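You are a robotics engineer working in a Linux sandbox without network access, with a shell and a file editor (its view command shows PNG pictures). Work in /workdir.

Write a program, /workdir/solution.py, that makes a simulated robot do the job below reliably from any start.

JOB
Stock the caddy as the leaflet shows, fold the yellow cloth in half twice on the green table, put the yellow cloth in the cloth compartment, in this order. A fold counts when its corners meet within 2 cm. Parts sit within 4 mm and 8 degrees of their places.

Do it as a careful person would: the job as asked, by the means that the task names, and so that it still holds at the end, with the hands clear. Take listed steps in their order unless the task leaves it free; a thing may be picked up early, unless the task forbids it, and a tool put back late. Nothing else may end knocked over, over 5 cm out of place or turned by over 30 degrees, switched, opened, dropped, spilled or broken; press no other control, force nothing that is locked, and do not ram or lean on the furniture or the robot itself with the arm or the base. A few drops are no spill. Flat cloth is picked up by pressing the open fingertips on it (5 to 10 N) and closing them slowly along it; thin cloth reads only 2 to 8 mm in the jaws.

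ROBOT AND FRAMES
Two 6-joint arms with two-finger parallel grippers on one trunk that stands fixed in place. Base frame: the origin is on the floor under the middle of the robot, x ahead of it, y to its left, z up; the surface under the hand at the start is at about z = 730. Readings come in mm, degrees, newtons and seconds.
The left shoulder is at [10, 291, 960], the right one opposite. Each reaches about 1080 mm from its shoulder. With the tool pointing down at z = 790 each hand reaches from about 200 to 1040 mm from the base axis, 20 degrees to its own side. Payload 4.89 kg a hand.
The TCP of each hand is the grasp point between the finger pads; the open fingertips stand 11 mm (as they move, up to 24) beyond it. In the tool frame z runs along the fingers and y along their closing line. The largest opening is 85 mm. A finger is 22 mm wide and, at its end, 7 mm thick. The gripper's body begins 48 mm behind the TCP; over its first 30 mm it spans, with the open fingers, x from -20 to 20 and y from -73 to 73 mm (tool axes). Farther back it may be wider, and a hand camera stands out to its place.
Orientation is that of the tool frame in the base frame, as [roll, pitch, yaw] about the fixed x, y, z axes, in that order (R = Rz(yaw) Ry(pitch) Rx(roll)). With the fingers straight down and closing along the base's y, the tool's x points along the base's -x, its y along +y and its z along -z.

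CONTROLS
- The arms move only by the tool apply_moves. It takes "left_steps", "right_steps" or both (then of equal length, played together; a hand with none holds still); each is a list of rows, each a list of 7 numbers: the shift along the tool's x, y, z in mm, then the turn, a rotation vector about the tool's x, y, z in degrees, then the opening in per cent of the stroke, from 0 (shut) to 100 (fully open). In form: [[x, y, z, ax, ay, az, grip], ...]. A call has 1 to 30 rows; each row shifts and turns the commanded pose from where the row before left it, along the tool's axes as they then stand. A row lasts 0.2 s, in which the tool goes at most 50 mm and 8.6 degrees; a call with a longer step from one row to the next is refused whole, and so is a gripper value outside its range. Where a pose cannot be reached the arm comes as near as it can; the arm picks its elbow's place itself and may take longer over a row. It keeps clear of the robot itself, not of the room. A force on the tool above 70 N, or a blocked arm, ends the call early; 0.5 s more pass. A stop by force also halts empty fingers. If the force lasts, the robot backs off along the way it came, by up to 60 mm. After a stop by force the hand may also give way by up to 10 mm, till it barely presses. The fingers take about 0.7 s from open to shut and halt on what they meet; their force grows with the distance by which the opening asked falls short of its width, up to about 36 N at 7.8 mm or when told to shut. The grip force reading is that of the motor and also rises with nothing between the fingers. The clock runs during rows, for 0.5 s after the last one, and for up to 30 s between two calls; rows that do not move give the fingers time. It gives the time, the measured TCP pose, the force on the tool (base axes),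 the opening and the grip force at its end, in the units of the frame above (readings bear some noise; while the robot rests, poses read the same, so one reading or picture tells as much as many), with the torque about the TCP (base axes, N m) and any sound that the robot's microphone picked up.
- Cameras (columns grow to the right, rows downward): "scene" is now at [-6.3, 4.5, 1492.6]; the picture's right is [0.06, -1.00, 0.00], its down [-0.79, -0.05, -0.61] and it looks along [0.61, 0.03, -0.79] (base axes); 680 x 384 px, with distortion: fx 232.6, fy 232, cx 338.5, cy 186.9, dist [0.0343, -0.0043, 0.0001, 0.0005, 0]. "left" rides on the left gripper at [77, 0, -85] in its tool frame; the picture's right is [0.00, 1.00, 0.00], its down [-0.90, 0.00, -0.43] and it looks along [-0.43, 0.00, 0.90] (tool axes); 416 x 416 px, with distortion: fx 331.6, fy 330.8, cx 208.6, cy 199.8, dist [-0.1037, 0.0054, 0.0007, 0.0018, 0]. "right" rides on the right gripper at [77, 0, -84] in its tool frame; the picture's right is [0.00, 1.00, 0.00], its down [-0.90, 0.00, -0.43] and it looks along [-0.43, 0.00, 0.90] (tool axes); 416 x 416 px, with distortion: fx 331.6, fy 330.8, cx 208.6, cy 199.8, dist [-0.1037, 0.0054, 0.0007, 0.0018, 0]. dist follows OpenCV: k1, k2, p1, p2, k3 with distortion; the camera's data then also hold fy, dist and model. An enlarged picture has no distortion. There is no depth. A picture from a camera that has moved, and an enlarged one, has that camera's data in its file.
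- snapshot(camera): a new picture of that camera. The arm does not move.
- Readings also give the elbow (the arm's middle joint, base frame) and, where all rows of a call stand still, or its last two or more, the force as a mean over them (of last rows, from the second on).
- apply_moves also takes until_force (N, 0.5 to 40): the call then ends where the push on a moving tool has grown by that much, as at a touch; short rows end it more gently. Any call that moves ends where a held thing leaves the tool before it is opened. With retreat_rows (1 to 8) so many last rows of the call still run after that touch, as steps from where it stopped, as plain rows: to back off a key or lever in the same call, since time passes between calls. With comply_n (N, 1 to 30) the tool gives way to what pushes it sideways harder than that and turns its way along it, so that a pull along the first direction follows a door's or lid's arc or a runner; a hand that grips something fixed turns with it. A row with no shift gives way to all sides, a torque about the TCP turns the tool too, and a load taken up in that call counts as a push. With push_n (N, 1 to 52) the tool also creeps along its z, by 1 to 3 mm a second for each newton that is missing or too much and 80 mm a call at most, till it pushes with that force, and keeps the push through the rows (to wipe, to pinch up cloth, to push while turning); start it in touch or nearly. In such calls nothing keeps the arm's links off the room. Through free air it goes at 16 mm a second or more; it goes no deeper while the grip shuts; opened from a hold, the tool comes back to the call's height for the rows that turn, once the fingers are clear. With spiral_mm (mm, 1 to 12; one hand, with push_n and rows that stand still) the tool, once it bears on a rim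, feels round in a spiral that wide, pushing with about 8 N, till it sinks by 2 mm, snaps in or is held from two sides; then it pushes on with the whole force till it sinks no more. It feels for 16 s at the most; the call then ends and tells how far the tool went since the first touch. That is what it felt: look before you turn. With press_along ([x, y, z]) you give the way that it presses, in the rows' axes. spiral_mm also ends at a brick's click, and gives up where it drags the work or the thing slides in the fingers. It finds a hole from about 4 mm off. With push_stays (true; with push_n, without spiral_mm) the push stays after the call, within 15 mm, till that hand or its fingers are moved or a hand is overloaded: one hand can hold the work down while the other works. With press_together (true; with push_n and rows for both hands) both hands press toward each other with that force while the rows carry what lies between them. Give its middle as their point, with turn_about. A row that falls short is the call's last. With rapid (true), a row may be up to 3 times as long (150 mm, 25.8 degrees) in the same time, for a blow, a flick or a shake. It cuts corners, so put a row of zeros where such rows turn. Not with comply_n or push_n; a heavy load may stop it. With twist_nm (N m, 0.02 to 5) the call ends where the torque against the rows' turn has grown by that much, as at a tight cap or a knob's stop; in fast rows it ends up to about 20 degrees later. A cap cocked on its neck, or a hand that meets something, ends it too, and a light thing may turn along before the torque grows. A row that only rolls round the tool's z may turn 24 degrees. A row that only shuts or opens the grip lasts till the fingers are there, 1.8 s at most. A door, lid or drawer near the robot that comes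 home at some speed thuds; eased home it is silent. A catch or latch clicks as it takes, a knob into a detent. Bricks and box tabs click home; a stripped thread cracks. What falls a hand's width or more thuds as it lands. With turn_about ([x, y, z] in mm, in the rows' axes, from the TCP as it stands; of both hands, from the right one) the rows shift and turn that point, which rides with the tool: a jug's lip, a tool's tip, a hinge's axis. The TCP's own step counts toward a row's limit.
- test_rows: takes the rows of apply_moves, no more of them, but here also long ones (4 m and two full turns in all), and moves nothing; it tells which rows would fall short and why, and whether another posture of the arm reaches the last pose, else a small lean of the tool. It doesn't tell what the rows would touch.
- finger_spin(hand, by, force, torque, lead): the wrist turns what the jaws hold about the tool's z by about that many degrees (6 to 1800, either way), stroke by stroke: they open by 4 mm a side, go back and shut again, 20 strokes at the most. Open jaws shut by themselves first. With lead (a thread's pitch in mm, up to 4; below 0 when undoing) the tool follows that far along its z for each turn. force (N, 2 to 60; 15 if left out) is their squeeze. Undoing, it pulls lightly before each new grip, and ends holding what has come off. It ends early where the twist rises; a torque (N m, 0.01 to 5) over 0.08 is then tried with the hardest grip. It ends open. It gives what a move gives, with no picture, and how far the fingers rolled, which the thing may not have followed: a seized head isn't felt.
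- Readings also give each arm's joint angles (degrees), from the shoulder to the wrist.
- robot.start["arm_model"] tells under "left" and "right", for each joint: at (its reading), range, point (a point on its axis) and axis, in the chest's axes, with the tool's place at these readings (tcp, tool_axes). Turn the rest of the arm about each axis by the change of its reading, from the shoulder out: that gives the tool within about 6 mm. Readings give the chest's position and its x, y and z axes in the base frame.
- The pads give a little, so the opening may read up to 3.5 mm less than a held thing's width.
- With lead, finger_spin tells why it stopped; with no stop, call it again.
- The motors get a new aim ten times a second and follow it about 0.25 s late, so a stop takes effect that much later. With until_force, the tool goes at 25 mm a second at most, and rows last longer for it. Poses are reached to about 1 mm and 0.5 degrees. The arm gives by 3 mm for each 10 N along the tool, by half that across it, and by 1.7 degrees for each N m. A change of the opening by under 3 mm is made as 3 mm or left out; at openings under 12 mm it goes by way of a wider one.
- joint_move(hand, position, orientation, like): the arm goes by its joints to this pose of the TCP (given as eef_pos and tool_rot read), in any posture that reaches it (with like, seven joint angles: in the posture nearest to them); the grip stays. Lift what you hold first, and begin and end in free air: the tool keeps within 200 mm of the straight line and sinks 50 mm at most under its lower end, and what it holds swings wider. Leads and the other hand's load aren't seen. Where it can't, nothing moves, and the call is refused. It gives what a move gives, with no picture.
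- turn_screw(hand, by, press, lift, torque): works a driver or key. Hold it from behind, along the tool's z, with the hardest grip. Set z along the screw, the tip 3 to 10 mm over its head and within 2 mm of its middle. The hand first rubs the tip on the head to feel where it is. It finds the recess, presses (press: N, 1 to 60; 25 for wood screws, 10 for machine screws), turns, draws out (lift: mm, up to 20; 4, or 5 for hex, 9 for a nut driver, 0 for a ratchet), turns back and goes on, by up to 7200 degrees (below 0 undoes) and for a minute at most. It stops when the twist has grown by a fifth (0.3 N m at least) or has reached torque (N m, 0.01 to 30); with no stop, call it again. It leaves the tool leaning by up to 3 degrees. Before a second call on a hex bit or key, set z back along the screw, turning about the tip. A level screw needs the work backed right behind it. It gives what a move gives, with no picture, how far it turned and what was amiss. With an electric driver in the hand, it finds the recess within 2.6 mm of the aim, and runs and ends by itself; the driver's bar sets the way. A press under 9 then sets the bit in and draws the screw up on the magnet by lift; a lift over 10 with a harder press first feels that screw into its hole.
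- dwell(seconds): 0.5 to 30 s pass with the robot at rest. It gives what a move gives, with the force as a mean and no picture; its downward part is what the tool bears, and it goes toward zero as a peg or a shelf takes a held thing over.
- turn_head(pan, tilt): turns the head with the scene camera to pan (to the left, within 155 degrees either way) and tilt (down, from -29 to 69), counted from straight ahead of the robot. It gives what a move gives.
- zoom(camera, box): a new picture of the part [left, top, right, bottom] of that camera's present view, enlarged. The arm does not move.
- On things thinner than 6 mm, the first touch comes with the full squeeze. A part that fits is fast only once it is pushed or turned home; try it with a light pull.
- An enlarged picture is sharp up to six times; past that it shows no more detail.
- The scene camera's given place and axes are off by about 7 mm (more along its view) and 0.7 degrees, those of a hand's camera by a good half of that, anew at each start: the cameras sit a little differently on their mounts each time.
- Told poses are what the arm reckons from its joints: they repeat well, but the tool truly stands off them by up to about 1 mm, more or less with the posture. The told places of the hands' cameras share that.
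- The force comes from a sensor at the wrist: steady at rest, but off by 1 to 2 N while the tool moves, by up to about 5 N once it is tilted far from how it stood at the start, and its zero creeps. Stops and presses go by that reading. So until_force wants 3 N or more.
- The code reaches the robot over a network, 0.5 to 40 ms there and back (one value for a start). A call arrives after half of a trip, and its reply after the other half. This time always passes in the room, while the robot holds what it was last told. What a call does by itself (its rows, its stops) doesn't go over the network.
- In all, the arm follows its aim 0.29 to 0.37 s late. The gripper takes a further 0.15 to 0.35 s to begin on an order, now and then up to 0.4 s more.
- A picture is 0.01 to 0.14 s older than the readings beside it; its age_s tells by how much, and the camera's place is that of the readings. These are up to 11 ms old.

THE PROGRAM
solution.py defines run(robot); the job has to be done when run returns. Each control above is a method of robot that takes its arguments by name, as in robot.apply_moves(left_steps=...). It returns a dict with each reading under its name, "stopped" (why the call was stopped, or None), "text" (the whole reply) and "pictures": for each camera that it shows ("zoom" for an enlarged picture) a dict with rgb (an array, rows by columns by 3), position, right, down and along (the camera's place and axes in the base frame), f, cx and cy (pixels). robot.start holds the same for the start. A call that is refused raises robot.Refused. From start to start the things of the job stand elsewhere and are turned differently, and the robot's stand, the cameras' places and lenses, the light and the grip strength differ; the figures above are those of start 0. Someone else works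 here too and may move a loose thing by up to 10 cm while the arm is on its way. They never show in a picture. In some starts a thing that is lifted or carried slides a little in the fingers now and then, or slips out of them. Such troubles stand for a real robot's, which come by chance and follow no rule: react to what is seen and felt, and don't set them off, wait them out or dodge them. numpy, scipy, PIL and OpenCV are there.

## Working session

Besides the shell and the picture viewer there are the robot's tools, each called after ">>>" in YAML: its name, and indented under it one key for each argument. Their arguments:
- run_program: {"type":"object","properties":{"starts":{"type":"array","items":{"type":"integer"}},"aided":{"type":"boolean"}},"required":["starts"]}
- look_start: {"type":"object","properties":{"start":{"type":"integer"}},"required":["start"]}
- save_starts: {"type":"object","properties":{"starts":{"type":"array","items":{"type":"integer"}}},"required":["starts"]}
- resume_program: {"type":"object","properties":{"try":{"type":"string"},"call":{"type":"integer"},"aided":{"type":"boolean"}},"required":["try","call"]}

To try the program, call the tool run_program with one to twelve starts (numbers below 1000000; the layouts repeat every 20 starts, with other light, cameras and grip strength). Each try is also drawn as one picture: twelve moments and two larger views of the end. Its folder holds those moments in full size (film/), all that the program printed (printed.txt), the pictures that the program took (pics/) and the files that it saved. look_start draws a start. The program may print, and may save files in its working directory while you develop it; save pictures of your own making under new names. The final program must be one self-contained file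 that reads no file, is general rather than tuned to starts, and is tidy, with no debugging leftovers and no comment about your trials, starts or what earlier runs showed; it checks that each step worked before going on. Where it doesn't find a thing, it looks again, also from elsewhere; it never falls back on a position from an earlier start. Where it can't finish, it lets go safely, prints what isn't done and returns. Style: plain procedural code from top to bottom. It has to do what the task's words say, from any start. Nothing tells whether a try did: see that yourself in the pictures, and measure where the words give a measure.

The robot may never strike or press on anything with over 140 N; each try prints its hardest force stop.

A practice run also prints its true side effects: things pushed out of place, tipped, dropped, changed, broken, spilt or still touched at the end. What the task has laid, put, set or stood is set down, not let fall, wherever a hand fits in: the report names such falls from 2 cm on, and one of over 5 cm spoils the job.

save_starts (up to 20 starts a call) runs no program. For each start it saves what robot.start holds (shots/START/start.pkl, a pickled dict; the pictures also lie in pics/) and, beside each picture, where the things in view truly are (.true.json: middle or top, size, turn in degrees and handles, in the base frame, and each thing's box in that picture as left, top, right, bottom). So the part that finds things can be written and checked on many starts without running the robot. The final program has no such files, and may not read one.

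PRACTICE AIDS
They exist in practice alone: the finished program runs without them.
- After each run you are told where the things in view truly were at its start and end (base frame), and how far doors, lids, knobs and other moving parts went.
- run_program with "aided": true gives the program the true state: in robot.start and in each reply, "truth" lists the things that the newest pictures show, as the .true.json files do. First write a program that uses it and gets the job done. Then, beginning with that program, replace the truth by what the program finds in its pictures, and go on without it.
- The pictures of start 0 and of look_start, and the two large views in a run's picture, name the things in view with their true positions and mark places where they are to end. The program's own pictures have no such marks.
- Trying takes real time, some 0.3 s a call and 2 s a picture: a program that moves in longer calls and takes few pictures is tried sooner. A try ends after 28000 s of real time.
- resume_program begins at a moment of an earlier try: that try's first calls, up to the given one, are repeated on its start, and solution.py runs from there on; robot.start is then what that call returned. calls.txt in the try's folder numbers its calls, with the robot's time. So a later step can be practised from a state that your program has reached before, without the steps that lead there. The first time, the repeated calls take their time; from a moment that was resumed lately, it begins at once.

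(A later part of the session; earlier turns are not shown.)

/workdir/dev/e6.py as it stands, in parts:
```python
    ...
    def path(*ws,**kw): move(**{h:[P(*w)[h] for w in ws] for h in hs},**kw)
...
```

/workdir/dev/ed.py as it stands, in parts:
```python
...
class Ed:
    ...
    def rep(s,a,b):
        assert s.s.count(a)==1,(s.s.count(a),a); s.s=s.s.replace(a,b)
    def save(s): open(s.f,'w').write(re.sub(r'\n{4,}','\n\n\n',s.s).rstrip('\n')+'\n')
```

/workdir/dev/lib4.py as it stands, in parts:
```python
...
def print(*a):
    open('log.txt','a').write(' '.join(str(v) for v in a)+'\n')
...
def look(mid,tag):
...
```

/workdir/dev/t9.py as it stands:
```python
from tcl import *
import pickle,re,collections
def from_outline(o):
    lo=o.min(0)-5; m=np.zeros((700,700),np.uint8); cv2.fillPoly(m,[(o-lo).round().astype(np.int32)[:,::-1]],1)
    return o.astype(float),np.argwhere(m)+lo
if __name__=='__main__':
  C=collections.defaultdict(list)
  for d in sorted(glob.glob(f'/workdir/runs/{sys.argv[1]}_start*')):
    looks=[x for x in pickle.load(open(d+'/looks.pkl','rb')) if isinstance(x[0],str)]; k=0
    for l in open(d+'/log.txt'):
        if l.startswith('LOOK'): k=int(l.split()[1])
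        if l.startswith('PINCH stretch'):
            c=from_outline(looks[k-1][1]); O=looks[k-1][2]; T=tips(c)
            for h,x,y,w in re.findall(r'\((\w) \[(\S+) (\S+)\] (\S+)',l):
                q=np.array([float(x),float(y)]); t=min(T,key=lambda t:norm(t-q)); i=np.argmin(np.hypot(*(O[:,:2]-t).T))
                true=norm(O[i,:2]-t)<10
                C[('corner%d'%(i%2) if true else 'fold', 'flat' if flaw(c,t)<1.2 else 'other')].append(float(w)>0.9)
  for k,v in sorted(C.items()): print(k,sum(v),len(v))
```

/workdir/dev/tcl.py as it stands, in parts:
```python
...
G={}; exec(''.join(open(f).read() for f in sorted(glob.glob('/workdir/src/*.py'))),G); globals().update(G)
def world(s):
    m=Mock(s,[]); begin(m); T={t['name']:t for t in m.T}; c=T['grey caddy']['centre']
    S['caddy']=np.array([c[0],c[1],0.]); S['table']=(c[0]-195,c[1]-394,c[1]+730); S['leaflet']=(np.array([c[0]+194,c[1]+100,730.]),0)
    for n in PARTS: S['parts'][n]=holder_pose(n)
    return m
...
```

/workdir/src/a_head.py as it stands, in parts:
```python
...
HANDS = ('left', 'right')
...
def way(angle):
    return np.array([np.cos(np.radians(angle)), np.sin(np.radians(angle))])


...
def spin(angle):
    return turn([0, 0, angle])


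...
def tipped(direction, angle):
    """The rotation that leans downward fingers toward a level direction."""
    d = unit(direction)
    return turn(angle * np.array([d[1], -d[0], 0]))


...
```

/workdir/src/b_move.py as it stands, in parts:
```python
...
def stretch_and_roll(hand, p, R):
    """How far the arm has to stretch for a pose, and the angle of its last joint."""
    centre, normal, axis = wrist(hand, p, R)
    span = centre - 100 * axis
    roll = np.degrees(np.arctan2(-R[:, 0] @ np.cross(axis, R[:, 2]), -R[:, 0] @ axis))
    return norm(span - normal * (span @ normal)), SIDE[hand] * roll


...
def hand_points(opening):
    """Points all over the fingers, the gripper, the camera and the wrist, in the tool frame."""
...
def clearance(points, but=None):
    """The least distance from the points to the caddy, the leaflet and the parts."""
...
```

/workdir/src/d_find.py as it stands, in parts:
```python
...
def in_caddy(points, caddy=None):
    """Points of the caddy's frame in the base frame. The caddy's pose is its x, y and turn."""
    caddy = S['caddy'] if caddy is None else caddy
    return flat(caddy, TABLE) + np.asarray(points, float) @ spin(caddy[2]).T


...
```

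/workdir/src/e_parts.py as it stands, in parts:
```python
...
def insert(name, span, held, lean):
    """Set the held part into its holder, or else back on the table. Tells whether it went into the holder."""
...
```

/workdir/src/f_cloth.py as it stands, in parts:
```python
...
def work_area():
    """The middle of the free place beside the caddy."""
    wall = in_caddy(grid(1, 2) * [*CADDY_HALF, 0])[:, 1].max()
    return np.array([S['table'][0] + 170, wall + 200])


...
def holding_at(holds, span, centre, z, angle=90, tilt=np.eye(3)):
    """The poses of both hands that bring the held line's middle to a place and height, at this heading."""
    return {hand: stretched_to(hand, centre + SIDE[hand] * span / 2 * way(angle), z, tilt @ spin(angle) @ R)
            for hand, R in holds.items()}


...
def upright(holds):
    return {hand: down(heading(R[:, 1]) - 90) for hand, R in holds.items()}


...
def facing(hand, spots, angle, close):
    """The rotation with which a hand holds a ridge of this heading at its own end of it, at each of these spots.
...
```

```bash
cd /workdir; cat dev/r_flat.py dev/hooks.py dev/chooks.py; cat src/z_run.py; cat build.sh
```

```text
_lac=look_at_cloth
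def _capped(*a):
    if S['reply']['time']>500 and not S.get('flat'): raise RuntimeError('dev cap')
    return _lac(*a)
look_at_cloth=_capped
_call2=call
def call(control,**kw):
    r=_call2(control,**kw); f=_sys._getframe(2).f_code.co_name
    if control=='apply_moves' and f not in('press','look_down','go') and _corners() is not None:
        log('TRACE',_N[0],r['time'],f,*[measured(h)[0]+measured(h)[1][:,2]*24 for h in HANDS],*_corners(),*[width(h) for h in HANDS])
    return r
_pe=pinch_tips
def pinch_tips(g,d): log('NOTE edge',d,['ridge' if norm(x[2])<1 else 'tip' for x in g.values()]); return _pe(g,d)
def _folds(cloth):
    S['flat']=False; line=spread(cloth); S['flat']=True; log('FLAT',S['reply']['time'],_gaps(),*line); W=work_area()
    fold(line,44,W+[-72,0],132); strip=look_at_cloth(W,4); log('FOLD1',S['reply']['time'],_gaps())
    C=corners_of(strip,-48); fold([C[:2].mean(0),C[2:].mean(0)],68,W+[-115,-22],90); quarter=look_at_cloth(W,8); log('FOLD2',S['reply']['time'],_gaps(),_rel())
    return quarter
def run(robot):
    begin(robot); survey(); _stocked(); v=int(robot.start['left_eef_pos'][0]*10)%12; S['wipe']=v%2; S['pace']=(18,40)[v//2%2]; log('NOTE variant',v,'wipe',S['wipe'],'pace',S['pace'])
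    kinds=[('plow','top','flap')[(v+i)%3] for i in range(3)]; W=work_area()
    try:
        quarter=_folds(look_at_cloth())
        shift_folded(quarter,kinds[0],W+[-45,-22],90,0); quarter=look_at_cloth(W,8); log('FOLD3',kinds[0],S['reply']['time'],_gaps(),_rel())
        if S['reply']['time']<390: S['pace']=58-S['pace']; quarter=_folds(quarter)
    except RuntimeError as e: log('NOTE',e); return
    k=kinds[1]; shift_folded(quarter,k,in_caddy(COMPARTMENT+[4,0,0])[:2],S['caddy'][2]+90,6); look_at_cloth(in_caddy(COMPARTMENT)[:2],14)
    log('STOW',k,S['reply']['time'],_gaps(),_rel(),_corners().mean(0)-in_caddy(COMPARTMENT))

# ======== development hooks
import sys as _sys, pickle as _pk, time as _tm
_T={}; _PICS=[]
def _f(v):
    if isinstance(v,(tuple,list)): return '('+' '.join(_f(x) for x in v)+')'
    if isinstance(v,np.ndarray):
        if v.shape==(3,3): return 'R'+_f(Rotation.from_matrix(v).as_euler('xyz',degrees=True))
        return '['+' '.join(_f(x) for x in v)+']' if v.size<13 else f'<{v.shape}>'
    if isinstance(v,(float,np.floating)): return f'{v:.2f}' if abs(v)<1.5 else f'{v:.1f}'
    if isinstance(v,dict): return '{}'
    return str(v)
def log(*a): open('log.txt','a').write(' '.join(_f(v) for v in a)+'\n')
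_call=call; _N=[0]
def call(control,**kw):
    r=_call(control,**kw); _N[0]+=1
    f=_sys._getframe(1); st=[]
    while f and len(st)<3:
        if f.f_code.co_name not in('move','go','w','<lambda>','call'): st.append(f'{f.f_code.co_name}:{f.f_lineno}')
        f=f.f_back
    hs=[h for h in HANDS if h+'_steps' in kw]
    log(f'#{_N[0]}',r.get('time'),control[:4],st[0],*[(h[0],np.array(r[h+'_eef_pos']),'F',np.array(r[h+'_ft_force']),'w',r[h+'_width'],'gf',round(r[h+'_grasp_force'])) for h in hs],*(['STOP',r['stopped'][15:80]] if r.get('stopped') else []))
    ex=[l for l in r.get('text','').split('\n') if l.strip() and not l.startswith(('left','right','chest','head','time','truth','scene','zoom'))]
    ex=[l for l in ex if not l.startswith('stopped')]
    if ex and control=='apply_moves': log('     TEXT',' | '.join(ex)[:200])
    for t in r.get('truth') or []:
        n=t['name'].replace('orange ',''); o=_T.get(n)
        if 'centre' in t and n!='yellow cloth' and 'shirt' not in n and o and (norm(np.subtract(o['centre'],t['centre']))>1.5 or abs(o.get('tilt',0)-t.get('tilt',0))>1): log('     TRUTH',n,np.array(t['centre']),'tilt',t.get('tilt'),'yaw',t.get('yaw'),'was',np.array(o['centre']))
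        _T[n]=t
    return r
def _wrap(n,show=lambda a,r:r):
    g=globals()[n]
    def w(*a,**k):
        r=g(*a,**k); log('   ',n,*[x for x in a if isinstance(x,str)],'->',show(a,r)); return r
    globals()[n]=w
def _err(a,r):
    t=_T.get(a[1]); return (r[1],'err',middle(a[1],r[0])-t['centre']) if t else r
def _held(a,r):
    t=_T.get(a[1]); _PICS.append(({k:v for k,v in a[0].items() if k in('rgb','position','right','down','along','f','fy','cx','cy','dist')},a[1],a[2],measured('right'),S['caddy'],t)); _pk.dump(_PICS,open('held.pkl','wb'))
    return (r[1],'d',r[0][0]-a[2][0],r[0][1]-a[2][1],'err',middle(a[1],held_pose(r[0]))-t['centre'] if t else 0)
for _n in('fit_mount','fit_caddy','upside_down','seated','parts_from_hand','table_bounds','find_leaflet'): _wrap(_n)
_wrap('fit_resting',_err); _wrap('plan_grasp',lambda a,r:(r[0],round(heading(r[1][1][:,1])-90),r[2])); _wrap('likeness',lambda a,r:r) if 0 else 0

_lk=likeness
def likeness(pic,name,pose,shifts):
    r=_lk(pic,name,pose,shifts)
    if len(shifts)==1: log('    likeness',name,r)
    return r

# ======== cloth hooks
_ci=cloth_in; _K=[0]; _TAG=['']
def _corners():
    t=_T.get('yellow cloth'); return np.array(t['own_corners']) if t else None
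def _gaps():
    O=_corners(); return [int(round(norm(O[i]-O[j]))) for i,j in((0,1),(1,2),(2,3),(3,0),(0,2),(1,3))] if O is not None else None
def cloth_in(pic,around,half,step,z):
    c=_ci(pic,around,half,step,z)
    if step==1 and c:
        _K[0]+=1; m=c[1].mean(0).round(); pts=flat(m,TABLE+z)+grid(230,1).reshape(461,461,3)[::-1,::-1]
        u=project(pic,pts).astype(np.float32); im=np.ascontiguousarray(cv2.remap(pic['rgb'],u[...,0],u[...,1],cv2.INTER_LINEAR)[...,::-1])
        px=lambda q:(int(230-(q[1]-m[1])),int(230-(q[0]-m[0])))
        for q in tips(c): cv2.circle(im,px(q),3,(0,0,255),1)
        O=_corners()
        for i,q in enumerate(O if O is not None else []): cv2.putText(im,str(i),(px(q)[0]-4,px(q)[1]+4),0,0.5,(255,0,0),1)
        who=_sys._getframe(3).f_code.co_name[:7]
        cv2.imwrite(f'top{_K[0]:02d}_{who}.png',im)
        C=corners_of(c,-48 if abs(openness(c)-.5)<.06 and S.get('flat') else 0)
        log('LOOK',_K[0],who,'t',S['reply']['time'],'open',openness(c),'sides',sides_of(C),'miss',missing(c,C),'gaps',_gaps())
        _PICS.append((who,c[0].astype(np.float32),O,S['table'],S['caddy'],_N[0])); _pk.dump(_PICS,open('looks.pkl','wb'))
    return c
_pinch=pinch
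def pinch(grips,*a,**k):
    r=_pinch(grips,*a,**k); log('PINCH',_sys._getframe(1).f_code.co_name,r,*[(h[0],g[0],width(h),round(S['reply'][h+'_grasp_force'])) for h,g in grips.items()]); return r
def _stocked():
    for n in PARTS: S['parts'][n]=holder_pose(n); S['stocked'].append(n)
def _rel(): 
    O=_corners(); return (O-O.mean(0)).round().astype(int).tolist()

def begin(robot):
    S.clear()
    S.update({'robot': robot, 'reply': robot.start, 'parts': {}, 'stocked': [], 'dropped': set(), 'head shift': np.zeros(3),
              'mount': {hand: np.zeros(6) for hand in HANDS}, 'grip': {hand: 100.0 for hand in HANDS}})
    S['aim'] = {hand: measured(hand) for hand in HANDS}


def run(robot):
    begin(robot)
    survey()
    for name in PARTS:
        stock(name)
    park('right')
#!/bin/bash
# build.sh [extra dev files]
cd /workdir; cat src/[a-z]_*.py "$@" > solution.py; python3 -m py_compile solution.py && python3 -m pyflakes solution.py 2>/dev/null; wc -l solution.py
```

```bash
cd /workdir; cat dev/t8.py; cat dev/t13.py; cat dev/ed.py; python3 dev/t13.py 2>&1 | tail -40
```

```text
from tcl import *
from t9 import from_outline
import pickle
def apart(P): a,b=(arm_line(h,*P[h]) for h in HANDS); return np.linalg.norm(a[:,None]-b,axis=2).min()
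def rect(c,a,w,h):
    u=np.stack(np.meshgrid(np.arange(-w/2,w/2),np.arange(-h/2,h/2)),-1).reshape(-1,2); R=spin(a)[:2,:2]
    b=u[(abs(u[:,0])>w/2-1.5)|(abs(u[:,1])>h/2-1.5)]; return b@R.T+c,u@R.T+c
def watch(s):
    m=world(s); am=m.apply_moves; rec=[]
    def f(**kw):
        n=max(len(v) for k,v in kw.items() if 'steps' in k); rp=kw.get('rapid'); worst=[999,0,0,999]
        for i in range(n):
            r=am(rapid=rp,**{k:v[i:i+1] for k,v in kw.items() if 'steps' in k})
            sr=[stretch_and_roll(h,*m.P[h]) for h in HANDS]
            worst=[min(worst[0],apart(m.P)),max(worst[1],max(a for a,b in sr)),max(worst[2],max(abs(b) for a,b in sr)),min(worst[3],min(clearance(m.P[h][0]+hand_points(int(r[h+'_width']))@m.P[h][1].T) for h in HANDS))]
        rec.append(tuple(int(x) for x in worst)); return r
    G['snapshot']=lambda h:None
    def do(fn,*a):
        m.apply_moves=am; look_down(work_area(),490); m.apply_moves=f; rec.clear(); G[fn](*a); return list(rec)
    return do
if __name__=='__main__':
  for s in (11,13,9):
    do=watch(s); W=work_area(); print(s,S['caddy']); E1=W+[-72,0]; E2=W+[-115,-22]
    C=in_caddy(COMPARTMENT)[:2]; Q=rect(W+[-50,-22],0,132,134)
    S['pace']=18; m2=E1+45*way(42)
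    for fn,a in [('fold',([W+[47,-127],W+[47,147]],44,E1,132)),('fold',([m2-67*way(42),m2+67*way(42)],68,E2,90))]+[('shift_folded',(Q,k,C,90,6)) for k in('plow','top','flap')]:
        r=do(fn,*a); print('  ',fn,a[1],*[r[0]]+r[-6:])
from mock import *
import sys
os.makedirs('/tmp/mock',exist_ok=True); os.chdir('/tmp/mock'); open('log.txt','w'); G={}; exec(open('/workdir/solution.py').read(),G)
from t8 import rect
m=Mock(7,sorted(glob.glob('/workdir/runs/028_start7/pics/*left.png'))[3:]); G['begin'](m); S=G['S']
T={t['name']:t for t in m.T}; c=T['grey caddy']['centre']; T['yellow cloth']['own_corners']=[[438,7,731],[695,8,731],[698,282,731],[436,269,731]]
S['caddy']=np.array([c[0],c[1],0.]); S['table']=(c[0]-195,c[1]-394,c[1]+730); S['leaflet']=(np.array([c[0]+194,c[1]+100,730.]),0)
G['cloth_from_head']=G['work_area']; m.n=0; G['look_at_cloth']=(lambda L:(lambda *a:next(L)))(iter([__import__('t9').from_outline(x[1]) for x in pickle.load(open('/workdir/runs/028_start7/looks.pkl','rb')) if isinstance(x[0],str)]+[rect(G['work_area'](),0,132,134)]*9)); G['begin']=lambda r:0; G['survey']=lambda:0
G['run'](m); print(''.join(l for l in open('log.txt') if l.startswith(('LOOK','NOTE','HANG','F','STOW')))[:3000])
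import re
class Ed:
    def __init__(s,f='/workdir/src/f_cloth.py'): s.f=f; s.s=open(f).read()
    def sub(s,name,new):
        m=re.search(r'^def '+name+r'\(.*?(?=^def |^# ----|^@cache|\Z)',s.s,re.S|re.M); assert m,name
        s.s=s.s[:m.start()]+(new.strip('\n')+'\n\n\n' if new else '')+s.s[m.end():]
    def rep(s,a,b):
        assert s.s.count(a)==1,(s.s.count(a),a); s.s=s.s.replace(a,b)
    def save(s): open(s.f,'w').write(re.sub(r'\n{4,}','\n\n\n',s.s).rstrip('\n')+'\n')
NOTE variant 1 wipe 1 pace 18
NOTE edge 1 (tip tip)
NOTE edge -1 (ridge tip)
NOTE edge 1 (ridge ridge)
NOTE edge -1 (ridge ridge)
NOTE edge 1 (ridge ridge)
FLAT 169.0 (257 274 262 262 378 368) [593.1 49.4] [593.8 316.2]
FOLD1 185.5 (257 274 262 262 378 368)
FOLD2 209.3 (257 274 262 262 378 368) ((-129 -134 0) (128 -134 0) (131 140 0) (-131 128 0))
FOLD3 top 231.0 (257 274 262 262 378 368) ((-129 -134 0) (128 -134 0) (131 140 0) (-131 128 0))
NOTE edge 1 (ridge ridge)
FLAT 256.6 (257 274 262 262 378 368) [638.2 44.8] [636.9 312.2]
FOLD1 271.5 (257 274 262 262 378 368)
FOLD2 289.0 (257 274 262 262 378 368) ((-129 -134 0) (128 -134 0) (131 140 0) (-131 128 0))
STOW flap 311.9 (257 274 262 262 378 368) ((-129 -134 0) (128 -134 0) (131 140 0) (-131 128 0)) [-102.2 281.5 -5.0]
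```

```bash
cd /workdir; cat src/e_parts.py
```

```text
# ---------------------------------------------------------------- first look

def calibrate(hand):
    """Look at the caddy's rims from three sides to learn how the hand's camera sits and where the caddy is."""
    for attempt in range(3):
        pics = []
        for x, y, yaw, lean in ((-60, 40, 80, 0), (-120, 0, 0, 0), (-50, -40, -90, -10)):
            R = down(S['caddy'][2] + yaw * SIDE[hand], lean)
            go(hand, *view(in_caddy([x, y * SIDE[hand], 25]), R, 245), wait=2)
            pics.append(call('snapshot', camera=hand)['pictures'][hand])
        mount, caddy, support = fit_mount(pics, S['caddy'])
        if support > 400:
            S['mount'][hand], S['caddy'] = mount, caddy
            return park(hand)
        park(hand)
        S['caddy'] = caddy_from_head()
    raise RuntimeError("the caddy's holders weren't made out")


def caddy_from_head():
    for pan, tilt in ((None, None), (0, 52), (-25, 48), (25, 48)):
        if pan is not None:
            call('turn_head', pan=pan, tilt=tilt)
        score, caddy = spot_caddy(head_picture(), (650, -50), 380)
        if score > 0.6:
            pic = head_picture(in_caddy([0, 0, 10], caddy), 330)
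            return fit_caddy(pic, match_rims(pic, caddy, 21, np.arange(-6, 7, 1.5)))[0]
    raise RuntimeError("the caddy wasn't found")


def survey():
    move({hand: [(PARKED[hand], down(), 85)] for hand in HANDS}, wait=1)
    S['caddy'] = caddy_from_head()
    calibrate('left')
    calibrate('right')
    S['head shift'] = flat(S['caddy'] - caddy_from_head())
    wide = dict(S['wide'], position=S['wide']['position'] + S['head shift'])
    S['table'] = table_bounds(wide, S['caddy'])
    score, S['leaflet'] = find_leaflet(wide, S['caddy'])
    if score < 0.4:
        raise RuntimeError("the leaflet wasn't found")
    parts_from_head()


def loose_parts():
    return [name for name in PARTS if name not in S['stocked']]


def parts_from_head():
    """Note where the head sees parts standing on the table."""
    near, right, _ = S['table']
    centre = np.array([near + 270, right + 250, TABLE])
    pic = head_picture(centre, 580)
    for name in S['stocked']:
        blank_out(pic, name, S['parts'][name])
    for name in loose_parts():
        score, pose = spot_part(pic, name, centre, 300)
        if score > 0.4:
            S['parts'][name] = pose
            blank_out(pic, name, pose)


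def parts_from_hand(wanted, around, half):
    """Note the parts that the right hand's camera shows clearly near a point. Tells whether the wanted one, which
    may also have fallen over, is among them."""
    pic, seen = snapshot('right'), []
    for name in S['stocked']:
        blank_out(pic, name, S['parts'][name])
    for name in loose_parts():
        fits = [fit_resting(pic, name, S['parts'][name]) if name in S['parts'] else (None, 0.0)]
        for fallen in (False, True):
            if not fallen or (name == wanted and (max(fit[1] for fit in fits) < 0.85 or name in S['dropped'])):
                score, pose = spot_part(pic, name, flat(around, TABLE), half, fallen)
                if score > 0.35:
                    fits.append(fit_resting(pic, name, pose))
        pose, agreement = max(fits, key=lambda fit: fit[1])
        if agreement > 0.68:
            S['parts'][name] = same_way_up(name, pose)
            blank_out(pic, name, pose)
            seen.append(name)
    return wanted in seen


def flipped(name, pose):
    return pose[0] + pose[1][:, 2] * height(name), pose[1] @ turn([180, 0, 0])


def same_way_up(name, pose):
    """The outlines of two parts don't tell top from foot, so what was known of that is kept."""
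    known = S['parts'].get(name)
    if name in ('fuse pack', 'heat paste') and known and known[1][:, 2] @ pose[1][:, 2] < -0.7:
        return flipped(name, pose)
    return pose


def search(name, last_seen):
    """Look for a part from above, beginning where it was last."""
    near, right, _ = S['table']
    spots = [np.array([near + x, right + y, TABLE]) for x in (130, 330, 480) for y in (130, 330, 530)]
    for spot in [flat(last_seen, TABLE)] + sorted(spots, key=lambda spot: norm(spot[:2] - last_seen[:2])):
        poses = [view(spot, down(0, lean), distance) for distance in (330, 400, 470) for lean in (-8, 5, 20, 35)]
        points = hand_points(85)
        for p, R in poses:
            if p[2] > TABLE + 150 and reachable('right', p, R) and clearance(p + points @ R.T) > 25:
                travel('right', p, R, 85)
                if parts_from_hand(name, spot, 170):
                    return
                break
    park('right')
    parts_from_head()
    if name not in S['parts']:
        raise RuntimeError(f"the {name} wasn't found")


# ---------------------------------------------------------------- stocking the caddy
# How a part is held is told by its foot and its axes in the tool frame.

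def backed_off(p, R, z):
    """The pose moved back along the fingers to a height over the table."""
    return p + R[:, 2] * (TABLE + z - p[2]) / R[2, 2], R


def held_pose(held):
    p, R = measured('right')
    return p + R @ held[0], R @ held[1]


def upright_lean(held):
    """The lean of the hand at which the held part stands upright."""
    return heading(-held[1][::-2, 2])


def next_lean(held, lean):
    """The lean at which a part that was taken at this lean can rest most nearly upright."""
    leans = [a for a in (lean, lean - 90, lean + 90) if -60 < a < 50]
    return min(leans, key=lambda a: abs(wrap(a - upright_lean(held))))


def fits_holder(name, held, span, lean):
    return span == PARTS[name]['width'] and abs(upright_lean(held) - lean) < 5 and -10 < lean < 34


def grasps(name):
    """The ways to close the right hand on a part as it rests: effort, yaw, lean, pose, span and how it is held."""
    foot, axes = S['parts'][name]
    axis, part = axes[:, 2], PARTS[name]
    if name == 'fuse pack':
        closings = [(axes[:, k], span) for k, span in ((1, part['width']), (0, 50)) if abs(axes[2, k]) < 0.5]
    elif abs(axis[2]) > 0.7:
        closings = [(flat(way(angle)), part['width']) for angle in range(0, 180, 15)]
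    else:
        closings = [(unit(np.cross(UP, axis)), part['width'])]
    for closing, span in closings:
        for yaw in (wrap(heading(closing) - 90), wrap(heading(closing) + 90)):
            for lean in (0, 8, -8, 16, -16, 24, -24, 32, 36, 45, -45, -55):
                R = down(yaw, lean)
                below = 10 * abs(R[2, 2]) + 11 * abs(R[2, 0])
                pads = foot + axis * (part['hold'] + below if axis[2] > 0.7 else height(name) * (0.62 + 0.3 * axis[2]))
                pads[2] = max(pads[2], TABLE + below + 3)
                p = pads - R[:, 2] * (finger_length(span) - 10)
                own = axes if name == 'fuse pack' else np.c_[np.cross(R[:, 1], axis), R[:, 1], axis]
                held = ((foot - p) @ R * [1, 0, 1], R.T @ own)
                if fits_holder(name, held, span, lean):
                    effort = abs(yaw) / 30 + abs(lean) / 3
                else:
                    effort = 14 + abs(wrap(next_lean(held, lean) - upright_lean(held))) / 6 + abs(yaw) / 60 + abs(lean) / 30
                yield effort, yaw, lean, (p, R), span, held


def plan_grasp(name):
    """The grasp with the most room and the least effort: its lean, pose, span and how the part is then held."""
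    best = (np.inf,)
    for effort, yaw, lean, (p, R), span, held in sorted(grasps(name), key=lambda grasp: grasp[0]):
        high = backed_off(p, R, 150)[0]
        if effort < best[0] and reachable('right', p, R) and reachable('right', high, R):
            points = hand_points(span + JAW_ROOM) @ R.T
            room = min(clearance(q + points, name) for q in np.linspace(p, high, 5))
            cost = effort + max(0, 12 - room) + 10 * max(0, 4 - room)
            if cost < best[0] and (p + points)[:, 2].min() > TABLE + 1:
                best = (cost, lean, (p, R), span, held)
    if best[0] == np.inf:
        raise RuntimeError(f'the {name} is out of reach')
    return best[1:]


def pick(name):
    """Take a part as it rests. Gives the hand's lean, the span in the jaws and how the part is held, or None."""
    for attempt in range(4):
        before = middle(name, S['parts'][name])
        _, pose, span, _ = plan_grasp(name)
        travel('right', *backed_off(*pose, 150), span + JAW_ROOM)
        if not parts_from_hand(name, before, 130):
            return None
        lean, pose, span, _ = plan_grasp(name)
        if norm(middle(name, S['parts'][name]) - before) > 25:
            continue
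        top = max((S['parts'][name][0] + corners @ S['parts'][name][1].T)[:, 2].max() for _, corners in pieces(name))
        travel('right', *backed_off(*pose, 150), span + JAW_ROOM, then=[backed_off(*pose, top - TABLE + 42)])
        closer, agreement = fit_resting(snapshot('right'), name, S['parts'][name])
        shift = middle(name, closer) - middle(name, S['parts'][name])
        if agreement > 0.5 and norm(shift) < 3:
            break
    else:
        return None
    _, _, _, held = plan_grasp(name)
    p, R = pose[0] + shift, pose[1]
    reached = go('right', p, until_force=4) or norm(measured('right')[0] - p) < 2
    if reached:
        go('right', opening=span - 10)
    if not reached or abs(width('right') - span + 1) > 4:
        go('right', opening=span + JAW_ROOM, wait=2)
        go('right', *backed_off(p, R, 150))
        return None
    del S['parts'][name]
    return lean, span, (held[0] + (p - measured('right')[0]) @ R * [1, 0, 1], held[1])


def load_points(name, span, held):
    """Points on the hand and on the part in it, in the tool frame."""
    corners = np.vstack([corners[::3] if len(corners) > 8 else corners for _, corners in pieces(name)])
    return np.vstack([hand_points(span), held[0] + np.vstack([corners, corners * [1, 1, 0.6]]) @ held[1].T])


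def carry(name, span, held, p, R):
    """Take the held part to a pose, no higher than its way needs. Tells whether it is still in the fingers."""
    points = load_points(name, span, held)
    start = S['aim']['right']
    for rise in range(45, 200, 20):
        first = backed_off(*start, start[0][2] - TABLE + rise) if start[1][2, 2] < -0.8 else (start[0] + UP * rise, start[1])
        lowest = (p + points @ R.T)[:, 2].min() - TABLE
        stations = [first] + route('right', first, (p + UP * max(0, rise - lowest), R))
        clouds = [q + points @ A.T for q, A in along_route(stations)]
        if min(min(clearance(cloud), cloud[:, 2].min() - TABLE) for cloud in clouds) > 12:
            break
    move({'right': stations + [(p, R)]}, step=32, wait=1)
    return abs(width('right') - span) < 5 and not S['reply']['stopped']


def set_down(name, span, held, lean):
    """Put the held part on a free spot of the table, as nearly upright as the grasp allows."""
    near, right, _ = S['table']
    body, hand = load_points(name, span, held)[len(hand_points(span)):], hand_points(span + JAW_ROOM)
    here, best = measured('right')[0], (np.inf,)
    for yaw in range(-180, 180, 30):
        R = down(yaw, next_lean(held, lean))
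        axis = R @ held[1][:, 2]
        awkward = abs(wrap(heading(-axis))) / 15 if abs(axis[2]) < 0.7 else abs(yaw) / 60
        for spot in ((near + x, right + y) for x in range(100, 400, 45) for y in range(80, 330, 45)):
            p = flat(np.subtract(spot, (body @ R.T).mean(0)[:2]), TABLE - (body @ R.T)[:, 2].min())
            effort = awkward + norm(p - here) / 150
            if effort < best[0] and reachable('right', p, R) and reachable('right', p + UP * 130, R):
                cost = effort + max(0, 60 - clearance(p + body @ R.T)) / 4 + max(0, 20 - clearance(p + hand @ R.T))
                if cost < best[0]:
                    best = (cost, p, R)
    _, p, R = best
    if not carry(name, span, held, p + UP * 18, R):
        return False
    go('right', p - UP * 4, step=4, until_force=4)
    S['parts'][name] = held_pose(held)
    go('right', opening=span + JAW_ROOM, wait=1)
    go('right', *backed_off(*S['aim']['right'], 150))
    return True


def over_holder(name, held, z):
    """The hand's pose that holds the part upright over its holder, with its foot at a height over the table."""
    R = down(S['caddy'][2], upright_lean(held))
    return in_caddy([*PARTS[name]['place'][:2], z]) - R @ held[0], R


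def upside_down(pic, name, pose):
    """Whether a held fuse pack lacks its print on top, or the heat paste shows its label's lines the wrong way up."""
    foot, axes = pose
    light = tones(pic)[2]
    if name == 'fuse pack':
        top = sample(light, project(pic, foot + (grid(1, 0.1) * [17, 4, 0] + UP * height(name)) @ axes.T))
        return np.percentile(top, 70) - np.percentile(top, 10) < 0.25
    if name == 'heat paste':
        facing = heading((pic['position'] - foot) @ axes)
        heights = np.arange(8, 30.1, 0.5)
        side = np.array([[flat(14 * way(facing + angle), z) for angle in range(-40, 41, 8)] for z in heights])
        profile = np.median(sample(light, project(pic, foot + side @ axes.T)), axis=1)
        return heights[3:-3][np.argmax(profile[:-6] + profile[6:] - 2 * profile[3:-3])] < 18.5
    return False


def refind_caddy(pic):
    """Correct the caddy's pose from a hand's picture. Tells whether enough of its rims were seen."""
    for half, angles in ((6, (0,)), (120, range(-12, 13, 3))):
        caddy, support = fit_caddy(pic, match_rims(pic, S['caddy'], half, angles))
        if support > 45:
            shift = flat(caddy - S['caddy'])
            S['caddy'] = caddy
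            for name in S['stocked']:
                S['parts'][name] = holder_pose(name)
            return norm(shift)
    return None


def holder_pose(name):
    return in_caddy([*PARTS[name]['place'][:2], CADDY_FLOOR]), spin(S['caddy'][2])


def insert(name, span, held, lean):
    """Set the held part into its holder, or else back on the table. Tells whether it went into the holder."""
    rim = PARTS[name]['place'][2]
    for attempt in range(3):
        if not carry(name, span, held, *over_holder(name, held, rim + 20)):
            return False
        pic = snapshot('right')
        shift = refind_caddy(pic)
        if shift is None or shift < 8:
            break
    if name in S['dropped'] and upside_down(pic, name, held_pose(held)):
        set_down(name, span, flipped(name, held), lean)
        return False
    axis = held[1][:, 2]
    off_centre = fit_state(pic, name, lambda x: held_pose((held[0] + [0, x[0], 0] + x[1] * axis, held[1])), (0, 0), (0.5, 3))[2][0]
    p, R = over_holder(name, (held[0] + [0, np.clip(off_centre, -1, 1), 0], held[1]), rim + 12)
    go('right', p, R, wait=1)
    go('right', shifted('right', flat(p - measured('right')[0])))
    go('right', shifted('right', -UP * (rim + 18 - CADDY_FLOOR)), step=4, until_force=6)
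    for limit, feeling in ((CADDY_FLOOR + 3, {}), (rim - 5.5, {'spiral_mm': 4})):
        if held_pose(held)[0][2] > TABLE + limit and width('right') > span - 5:
            move({'right': [(None,)] * 6}, push_n=9, press_along=(-UP @ R).tolist(), **feeling)
    if held_pose(held)[0][2] > TABLE + rim - 5.5 and not S['reply']['stopped'] and width('right') > span - 5:
        set_down(name, span, held, lean)
        return False
    go('right', opening=span + (4 if name == 'tape roll' else 9), wait=1)
    go('right', lifted('right', 150), wait=1)
    return True


def seated(name):
    """Whether the right hand's camera sees the part standing in its holder, from where it is or from the side."""
    for yaw in (None, -50, 40):
        if yaw is not None:
            travel('right', *view(holder_pose(name)[0], down(yaw, 8), 270), 85)
        pic = snapshot('right')
        refind_caddy(pic)
        pose, agreement = fit_resting(pic, name, holder_pose(name))
        likely = likeness(pic, name, pose, np.zeros((1, 3)))[0]
        if agreement > 0.5 and likely > 0.25 and norm(pose[0] - holder_pose(name)[0]) < 3.5:
            return True
    return False


def stock(name):
    last_seen = in_caddy([0, -230, 0])
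    for attempt in range(10):
        if name not in S['parts']:
            search(name, last_seen)
        grasp = pick(name)
        if grasp is None:
            last_seen = S['parts'].pop(name)[0]
            continue
        lean, span, held = grasp
        taken = measured('right')[0]
        if not fits_holder(name, held, span, lean):
            set_down(name, span, held, lean)
        elif insert(name, span, held, lean) and seated(name):
            S['stocked'].append(name)
            S['parts'][name] = holder_pose(name)
            return
        if name not in S['parts']:
            S['dropped'].add(name)
            last_seen = (taken + measured('right')[0]) / 2
    raise RuntimeError(f"the {name} didn't get into its holder")
```

```bash
cd /workdir; ./build.sh dev/hooks.py dev/chooks.py dev/r_flat.py; cd dev; python3 t8.py 2>&1 | tail -30; cat tcl.py | head -40
```

```text
1670 solution.py
11 [553. -40.   0.]
   fold 44 (237, 673, 127, 72) (237, 652, 127, 70) (237, 651, 127, 70) (237, 652, 127, 70) (225, 792, 127, 79) (239, 786, 88, 27) (239, 509, 88, 26)
   fold 68 (144, 603, 141, 89) (144, 561, 141, 96) (145, 561, 141, 96) (145, 560, 141, 96) (137, 596, 141, 73) (145, 587, 88, 14) (145, 449, 87, 23)
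   shift_folded plow (146, 595, 87, 29) (146, 495, 87, 15) (146, 508, 87, 7) (144, 696, 87, 2) (144, 682, 83, -9) (144, 576, 81, -9) (144, 589, 81, 30)
   shift_folded top (146, 595, 87, 14) (146, 504, 87, 14) (146, 504, 87, 14) (144, 696, 87, 6) (144, 677, 83, -9) (144, 588, 82, -9) (144, 601, 82, 30)
   shift_folded flap (145, 597, 87, -1) (136, 620, 82, -11) (136, 619, 81, -11) (136, 619, 81, -11) (136, 619, 81, -11) (136, 619, 81, -11) (132, 615, 81, -11)
13 [753.  10.   0.]
   fold 44 (269, 794, 119, 52) (269, 788, 119, 46) (269, 787, 119, 46) (269, 787, 119, 46) (266, 826, 119, 56) (266, 818, 80, -8) (266, 688, 77, -8)
   fold 68 (139, 753, 144, 101) (139, 715, 144, 96) (140, 714, 144, 96) (141, 714, 144, 96) (137, 781, 144, 73) (145, 772, 94, 14) (145, 598, 95, 23)
   shift_folded plow (146, 745, 93, 29) (146, 669, 93, 15) (146, 685, 93, 7) (144, 797, 93, 2) (144, 789, 81, -9) (144, 720, 79, -9) (144, 730, 79, 30)
   shift_folded top (146, 746, 93, 14) (146, 680, 93, 14) (146, 680, 93, 14) (144, 797, 93, 6) (144, 794, 81, -9) (144, 734, 79, -9) (144, 744, 79, 30)
   shift_folded flap (145, 747, 93, -1) (136, 770, 80, -11) (136, 769, 79, -11) (136, 769, 79, -11) (136, 769, 79, -11) (136, 769, 79, -11) (132, 765, 79, -11)
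9 [ 753. -140.    0.]
   fold 44 (242, 785, 113, 72) (242, 742, 113, 70) (242, 741, 113, 70) (242, 742, 113, 70) (228, 789, 113, 79) (229, 791, 76, 27) (228, 585, 74, 26)
   fold 68 (145, 786, 131, 101) (145, 601, 131, 96) (145, 601, 131, 96) (145, 600, 131, 96) (137, 699, 131, 73) (145, 688, 80, 14) (145, 485, 77, 23)
   shift_folded plow (146, 778, 78, 29) (146, 572, 78, 15) (146, 590, 79, 7) (144, 793, 92, 2) (144, 794, 92, -9) (144, 799, 92, -9) (144, 808, 92, 30)
   shift_folded top (146, 779, 79, 14) (146, 585, 79, 14) (146, 585, 79, 14) (144, 793, 92, 6) (148, 795, 92, -9) (148, 797, 92, -9) (148, 806, 92, 30)
   shift_folded flap (159, 776, 84, -1) (148, 796, 91, -11) (148, 795, 91, -11) (148, 795, 91, -11) (148, 795, 91, -11) (148, 795, 91, -11) (140, 792, 91, -11)
import sys,glob,json,cv2,numpy as np,time,os
sys.path.insert(0,'/workdir/dev'); from mock import *
from load import sheet
G={}; exec(''.join(open(f).read() for f in sorted(glob.glob('/workdir/src/*.py'))),G); globals().update(G)
def world(s):
    m=Mock(s,[]); begin(m); T={t['name']:t for t in m.T}; c=T['grey caddy']['centre']
    S['caddy']=np.array([c[0],c[1],0.]); S['table']=(c[0]-195,c[1]-394,c[1]+730); S['leaflet']=(np.array([c[0]+194,c[1]+100,730.]),0)
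    for n in PARTS: S['parts'][n]=holder_pose(n)
    return m
def load(p):
    c={k:np.array(v) if isinstance(v,list) else v for k,v in json.load(open(p[:-3]+'json')).items()}; c['rgb']=cv2.imread(p)[...,::-1].copy(); return c
if __name__=='__main__':
  for s in (0,1,3,4,13,11):
    world(s); used=[]
    for p in sorted(glob.glob(f'/workdir/runs/009_start{s}/pics/*left.png'))[1:9]:
        pic=load(p); t0=time.time(); c=cloth_in(pic,work_area(),330,1,2)
        if not c: continue
        plan=best_edge(c,used)
        used=stretch_edge(*plan) if plan else drag_out(c,used)
        C=corners_of(c); print(s,round(openness(c),2),sides_of(C).round(),flaws(c).round(1),bool(plan),plan and plan[-1],len(used),round(time.time()-t0,1))
        for q in C: iron(c,q)
    first_fold(c); second_fold(c); put_away(c)
```

```bash
cd /workdir/dev; cat > t15.py <<'E'
from t8 import *
for s in (13,15,17,5,18):
  for off,fin in (((-72,0),132),((-72,25),132),((-95,15),132)):
    m=world(s); W=work_area(); look=G['look_down']; G['snapshot']=lambda h:None; look(W,490)
    line=[W+[47,-127],W+[47,147]]; along=way(90)
    spots={'left': line[1]-16*along,'right':line[0]+16*along}
    holds={h:spin(-90)@facing(h,[spots[h]],90,False) for h in HANDS}
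    length,ahead=114,way(fin+90); out=[]
    for share,z,lean in [(1, length + 26, 0), (0.72, length - 14, 0), (0.22, 38, 21), (0, 12, 35)]:
        st=holding_at(holds,239,W+off-share*(length+47)*ahead,z,fin,tipped(-ahead,lean))
        p,R=st['right']; pts=p+hand_points(16)@R.T; cs=[clearance(q[None]) for q in pts[::7]]; k=int(np.argmin(cs))
        out.append((int(stretch_and_roll('right',p,R)[0]),int(np.degrees(np.arccos(-R[2,2]))),int(clearance(pts)),(pts[::7][k]-in_caddy([0,0,0])).round().astype(int).tolist() if lean==35 else ''))
    print(s,off,out)
E
python3 t15.py
```

```text
13 (-72, 0) [(826, 48, 114, ''), (793, 42, 122, ''), (767, 27, 58, ''), (688, 38, -9, [-48, 65, 91])]
13 (-72, 25) [(843, 48, 116, ''), (797, 48, 119, ''), (783, 27, 78, ''), (704, 38, 5, [-48, 90, 91])]
13 (-95, 15) [(819, 48, 136, ''), (794, 40, 124, ''), (759, 27, 60, ''), (680, 38, 5, [-71, 80, 91])]
15 (-72, 0) [(788, 15, 111, ''), (793, 3, 117, ''), (628, 20, 71, ''), (550, 34, 27, [-86, 91, 106])]
15 (-72, 25) [(794, 18, 113, ''), (784, 9, 124, ''), (649, 20, 94, ''), (571, 34, 47, [-86, 116, 106])]
15 (-95, 15) [(786, 15, 133, ''), (791, 3, 139, ''), (627, 20, 82, ''), (550, 34, 49, [-109, 106, 106])]
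17 (-72, 0) [(826, 48, 114, ''), (793, 42, 122, ''), (767, 27, 58, ''), (688, 38, -9, [-48, 65, 91])]
17 (-72, 25) [(843, 48, 116, ''), (797, 48, 119, ''), (783, 27, 78, ''), (704, 38, 5, [-48, 90, 91])]
17 (-95, 15) [(819, 48, 136, ''), (794, 40, 124, ''), (759, 27, 60, ''), (680, 38, 5, [-71, 80, 91])]
5 (-72, 0) [(792, 29, 113, ''), (789, 18, 129, ''), (691, 20, 71, ''), (611, 34, 27, [-86, 91, 106])]
5 (-72, 25) [(789, 35, 116, ''), (794, 21, 130, ''), (709, 20, 94, ''), (628, 34, 47, [-86, 116, 106])]
5 (-95, 15) [(797, 26, 135, ''), (796, 15, 150, ''), (685, 20, 82, ''), (605, 34, 49, [-109, 106, 106])]
18 (-72, 0) [(792, 41, 116, ''), (791, 26, 131, ''), (729, 20, 71, ''), (648, 34, 27, [-86, 91, 106])]
18 (-72, 25) [(801, 44, 118, ''), (797, 29, 131, ''), (746, 20, 94, ''), (665, 34, 47, [-86, 116, 106])]
18 (-95, 15) [(793, 39, 137, ''), (795, 23, 152, ''), (722, 20, 82, ''), (641, 34, 49, [-109, 106, 106])]
```

```bash
cd /workdir; python3 - <<'E'
import sys; sys.path.insert(0,'dev')
from ed import Ed
e=Ed()
e.rep("""    stations = [holding_at(holds, span - 3, end - share * (length + 47) * ahead, z, final, tipped(-ahead, lean))
                for share, z, lean in path]""","""    stations = [holding_at(holds if close else upright(holds), span - 3, end - share * (length + 47) * ahead, z, final,
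                           tipped(-ahead, lean)) for share, z, lean in path]""")
e.rep("path = [(1, length + 26, 0), (0.72,","path = [(0.9, length + 26, 0), (0.72,")
e.save()
E
./build.sh dev/hooks.py dev/chooks.py dev/r_flat.py; cd dev; python3 t8.py 2>&1 | grep -A1 '^13'; python3 t13.py | tail -3
```

```text
1670 solution.py
13 [753.  10.   0.]
   fold 44 (269, 794, 119, 52) (269, 788, 119, 46) (269, 787, 119, 46) (269, 787, 119, 46) (247, 802, 119, 56) (226, 799, 84, 32) (226, 682, 83, 32)
FOLD2 288.6 (257 274 262 262 378 368) ((-129 -134 0) (128 -134 0) (131 140 0) (-131 128 0))
STOW flap 311.5 (257 274 262 262 378 368) ((-129 -134 0) (128 -134 0) (131 140 0) (-131 128 0)) [-102.2 281.5 -5.0]
```

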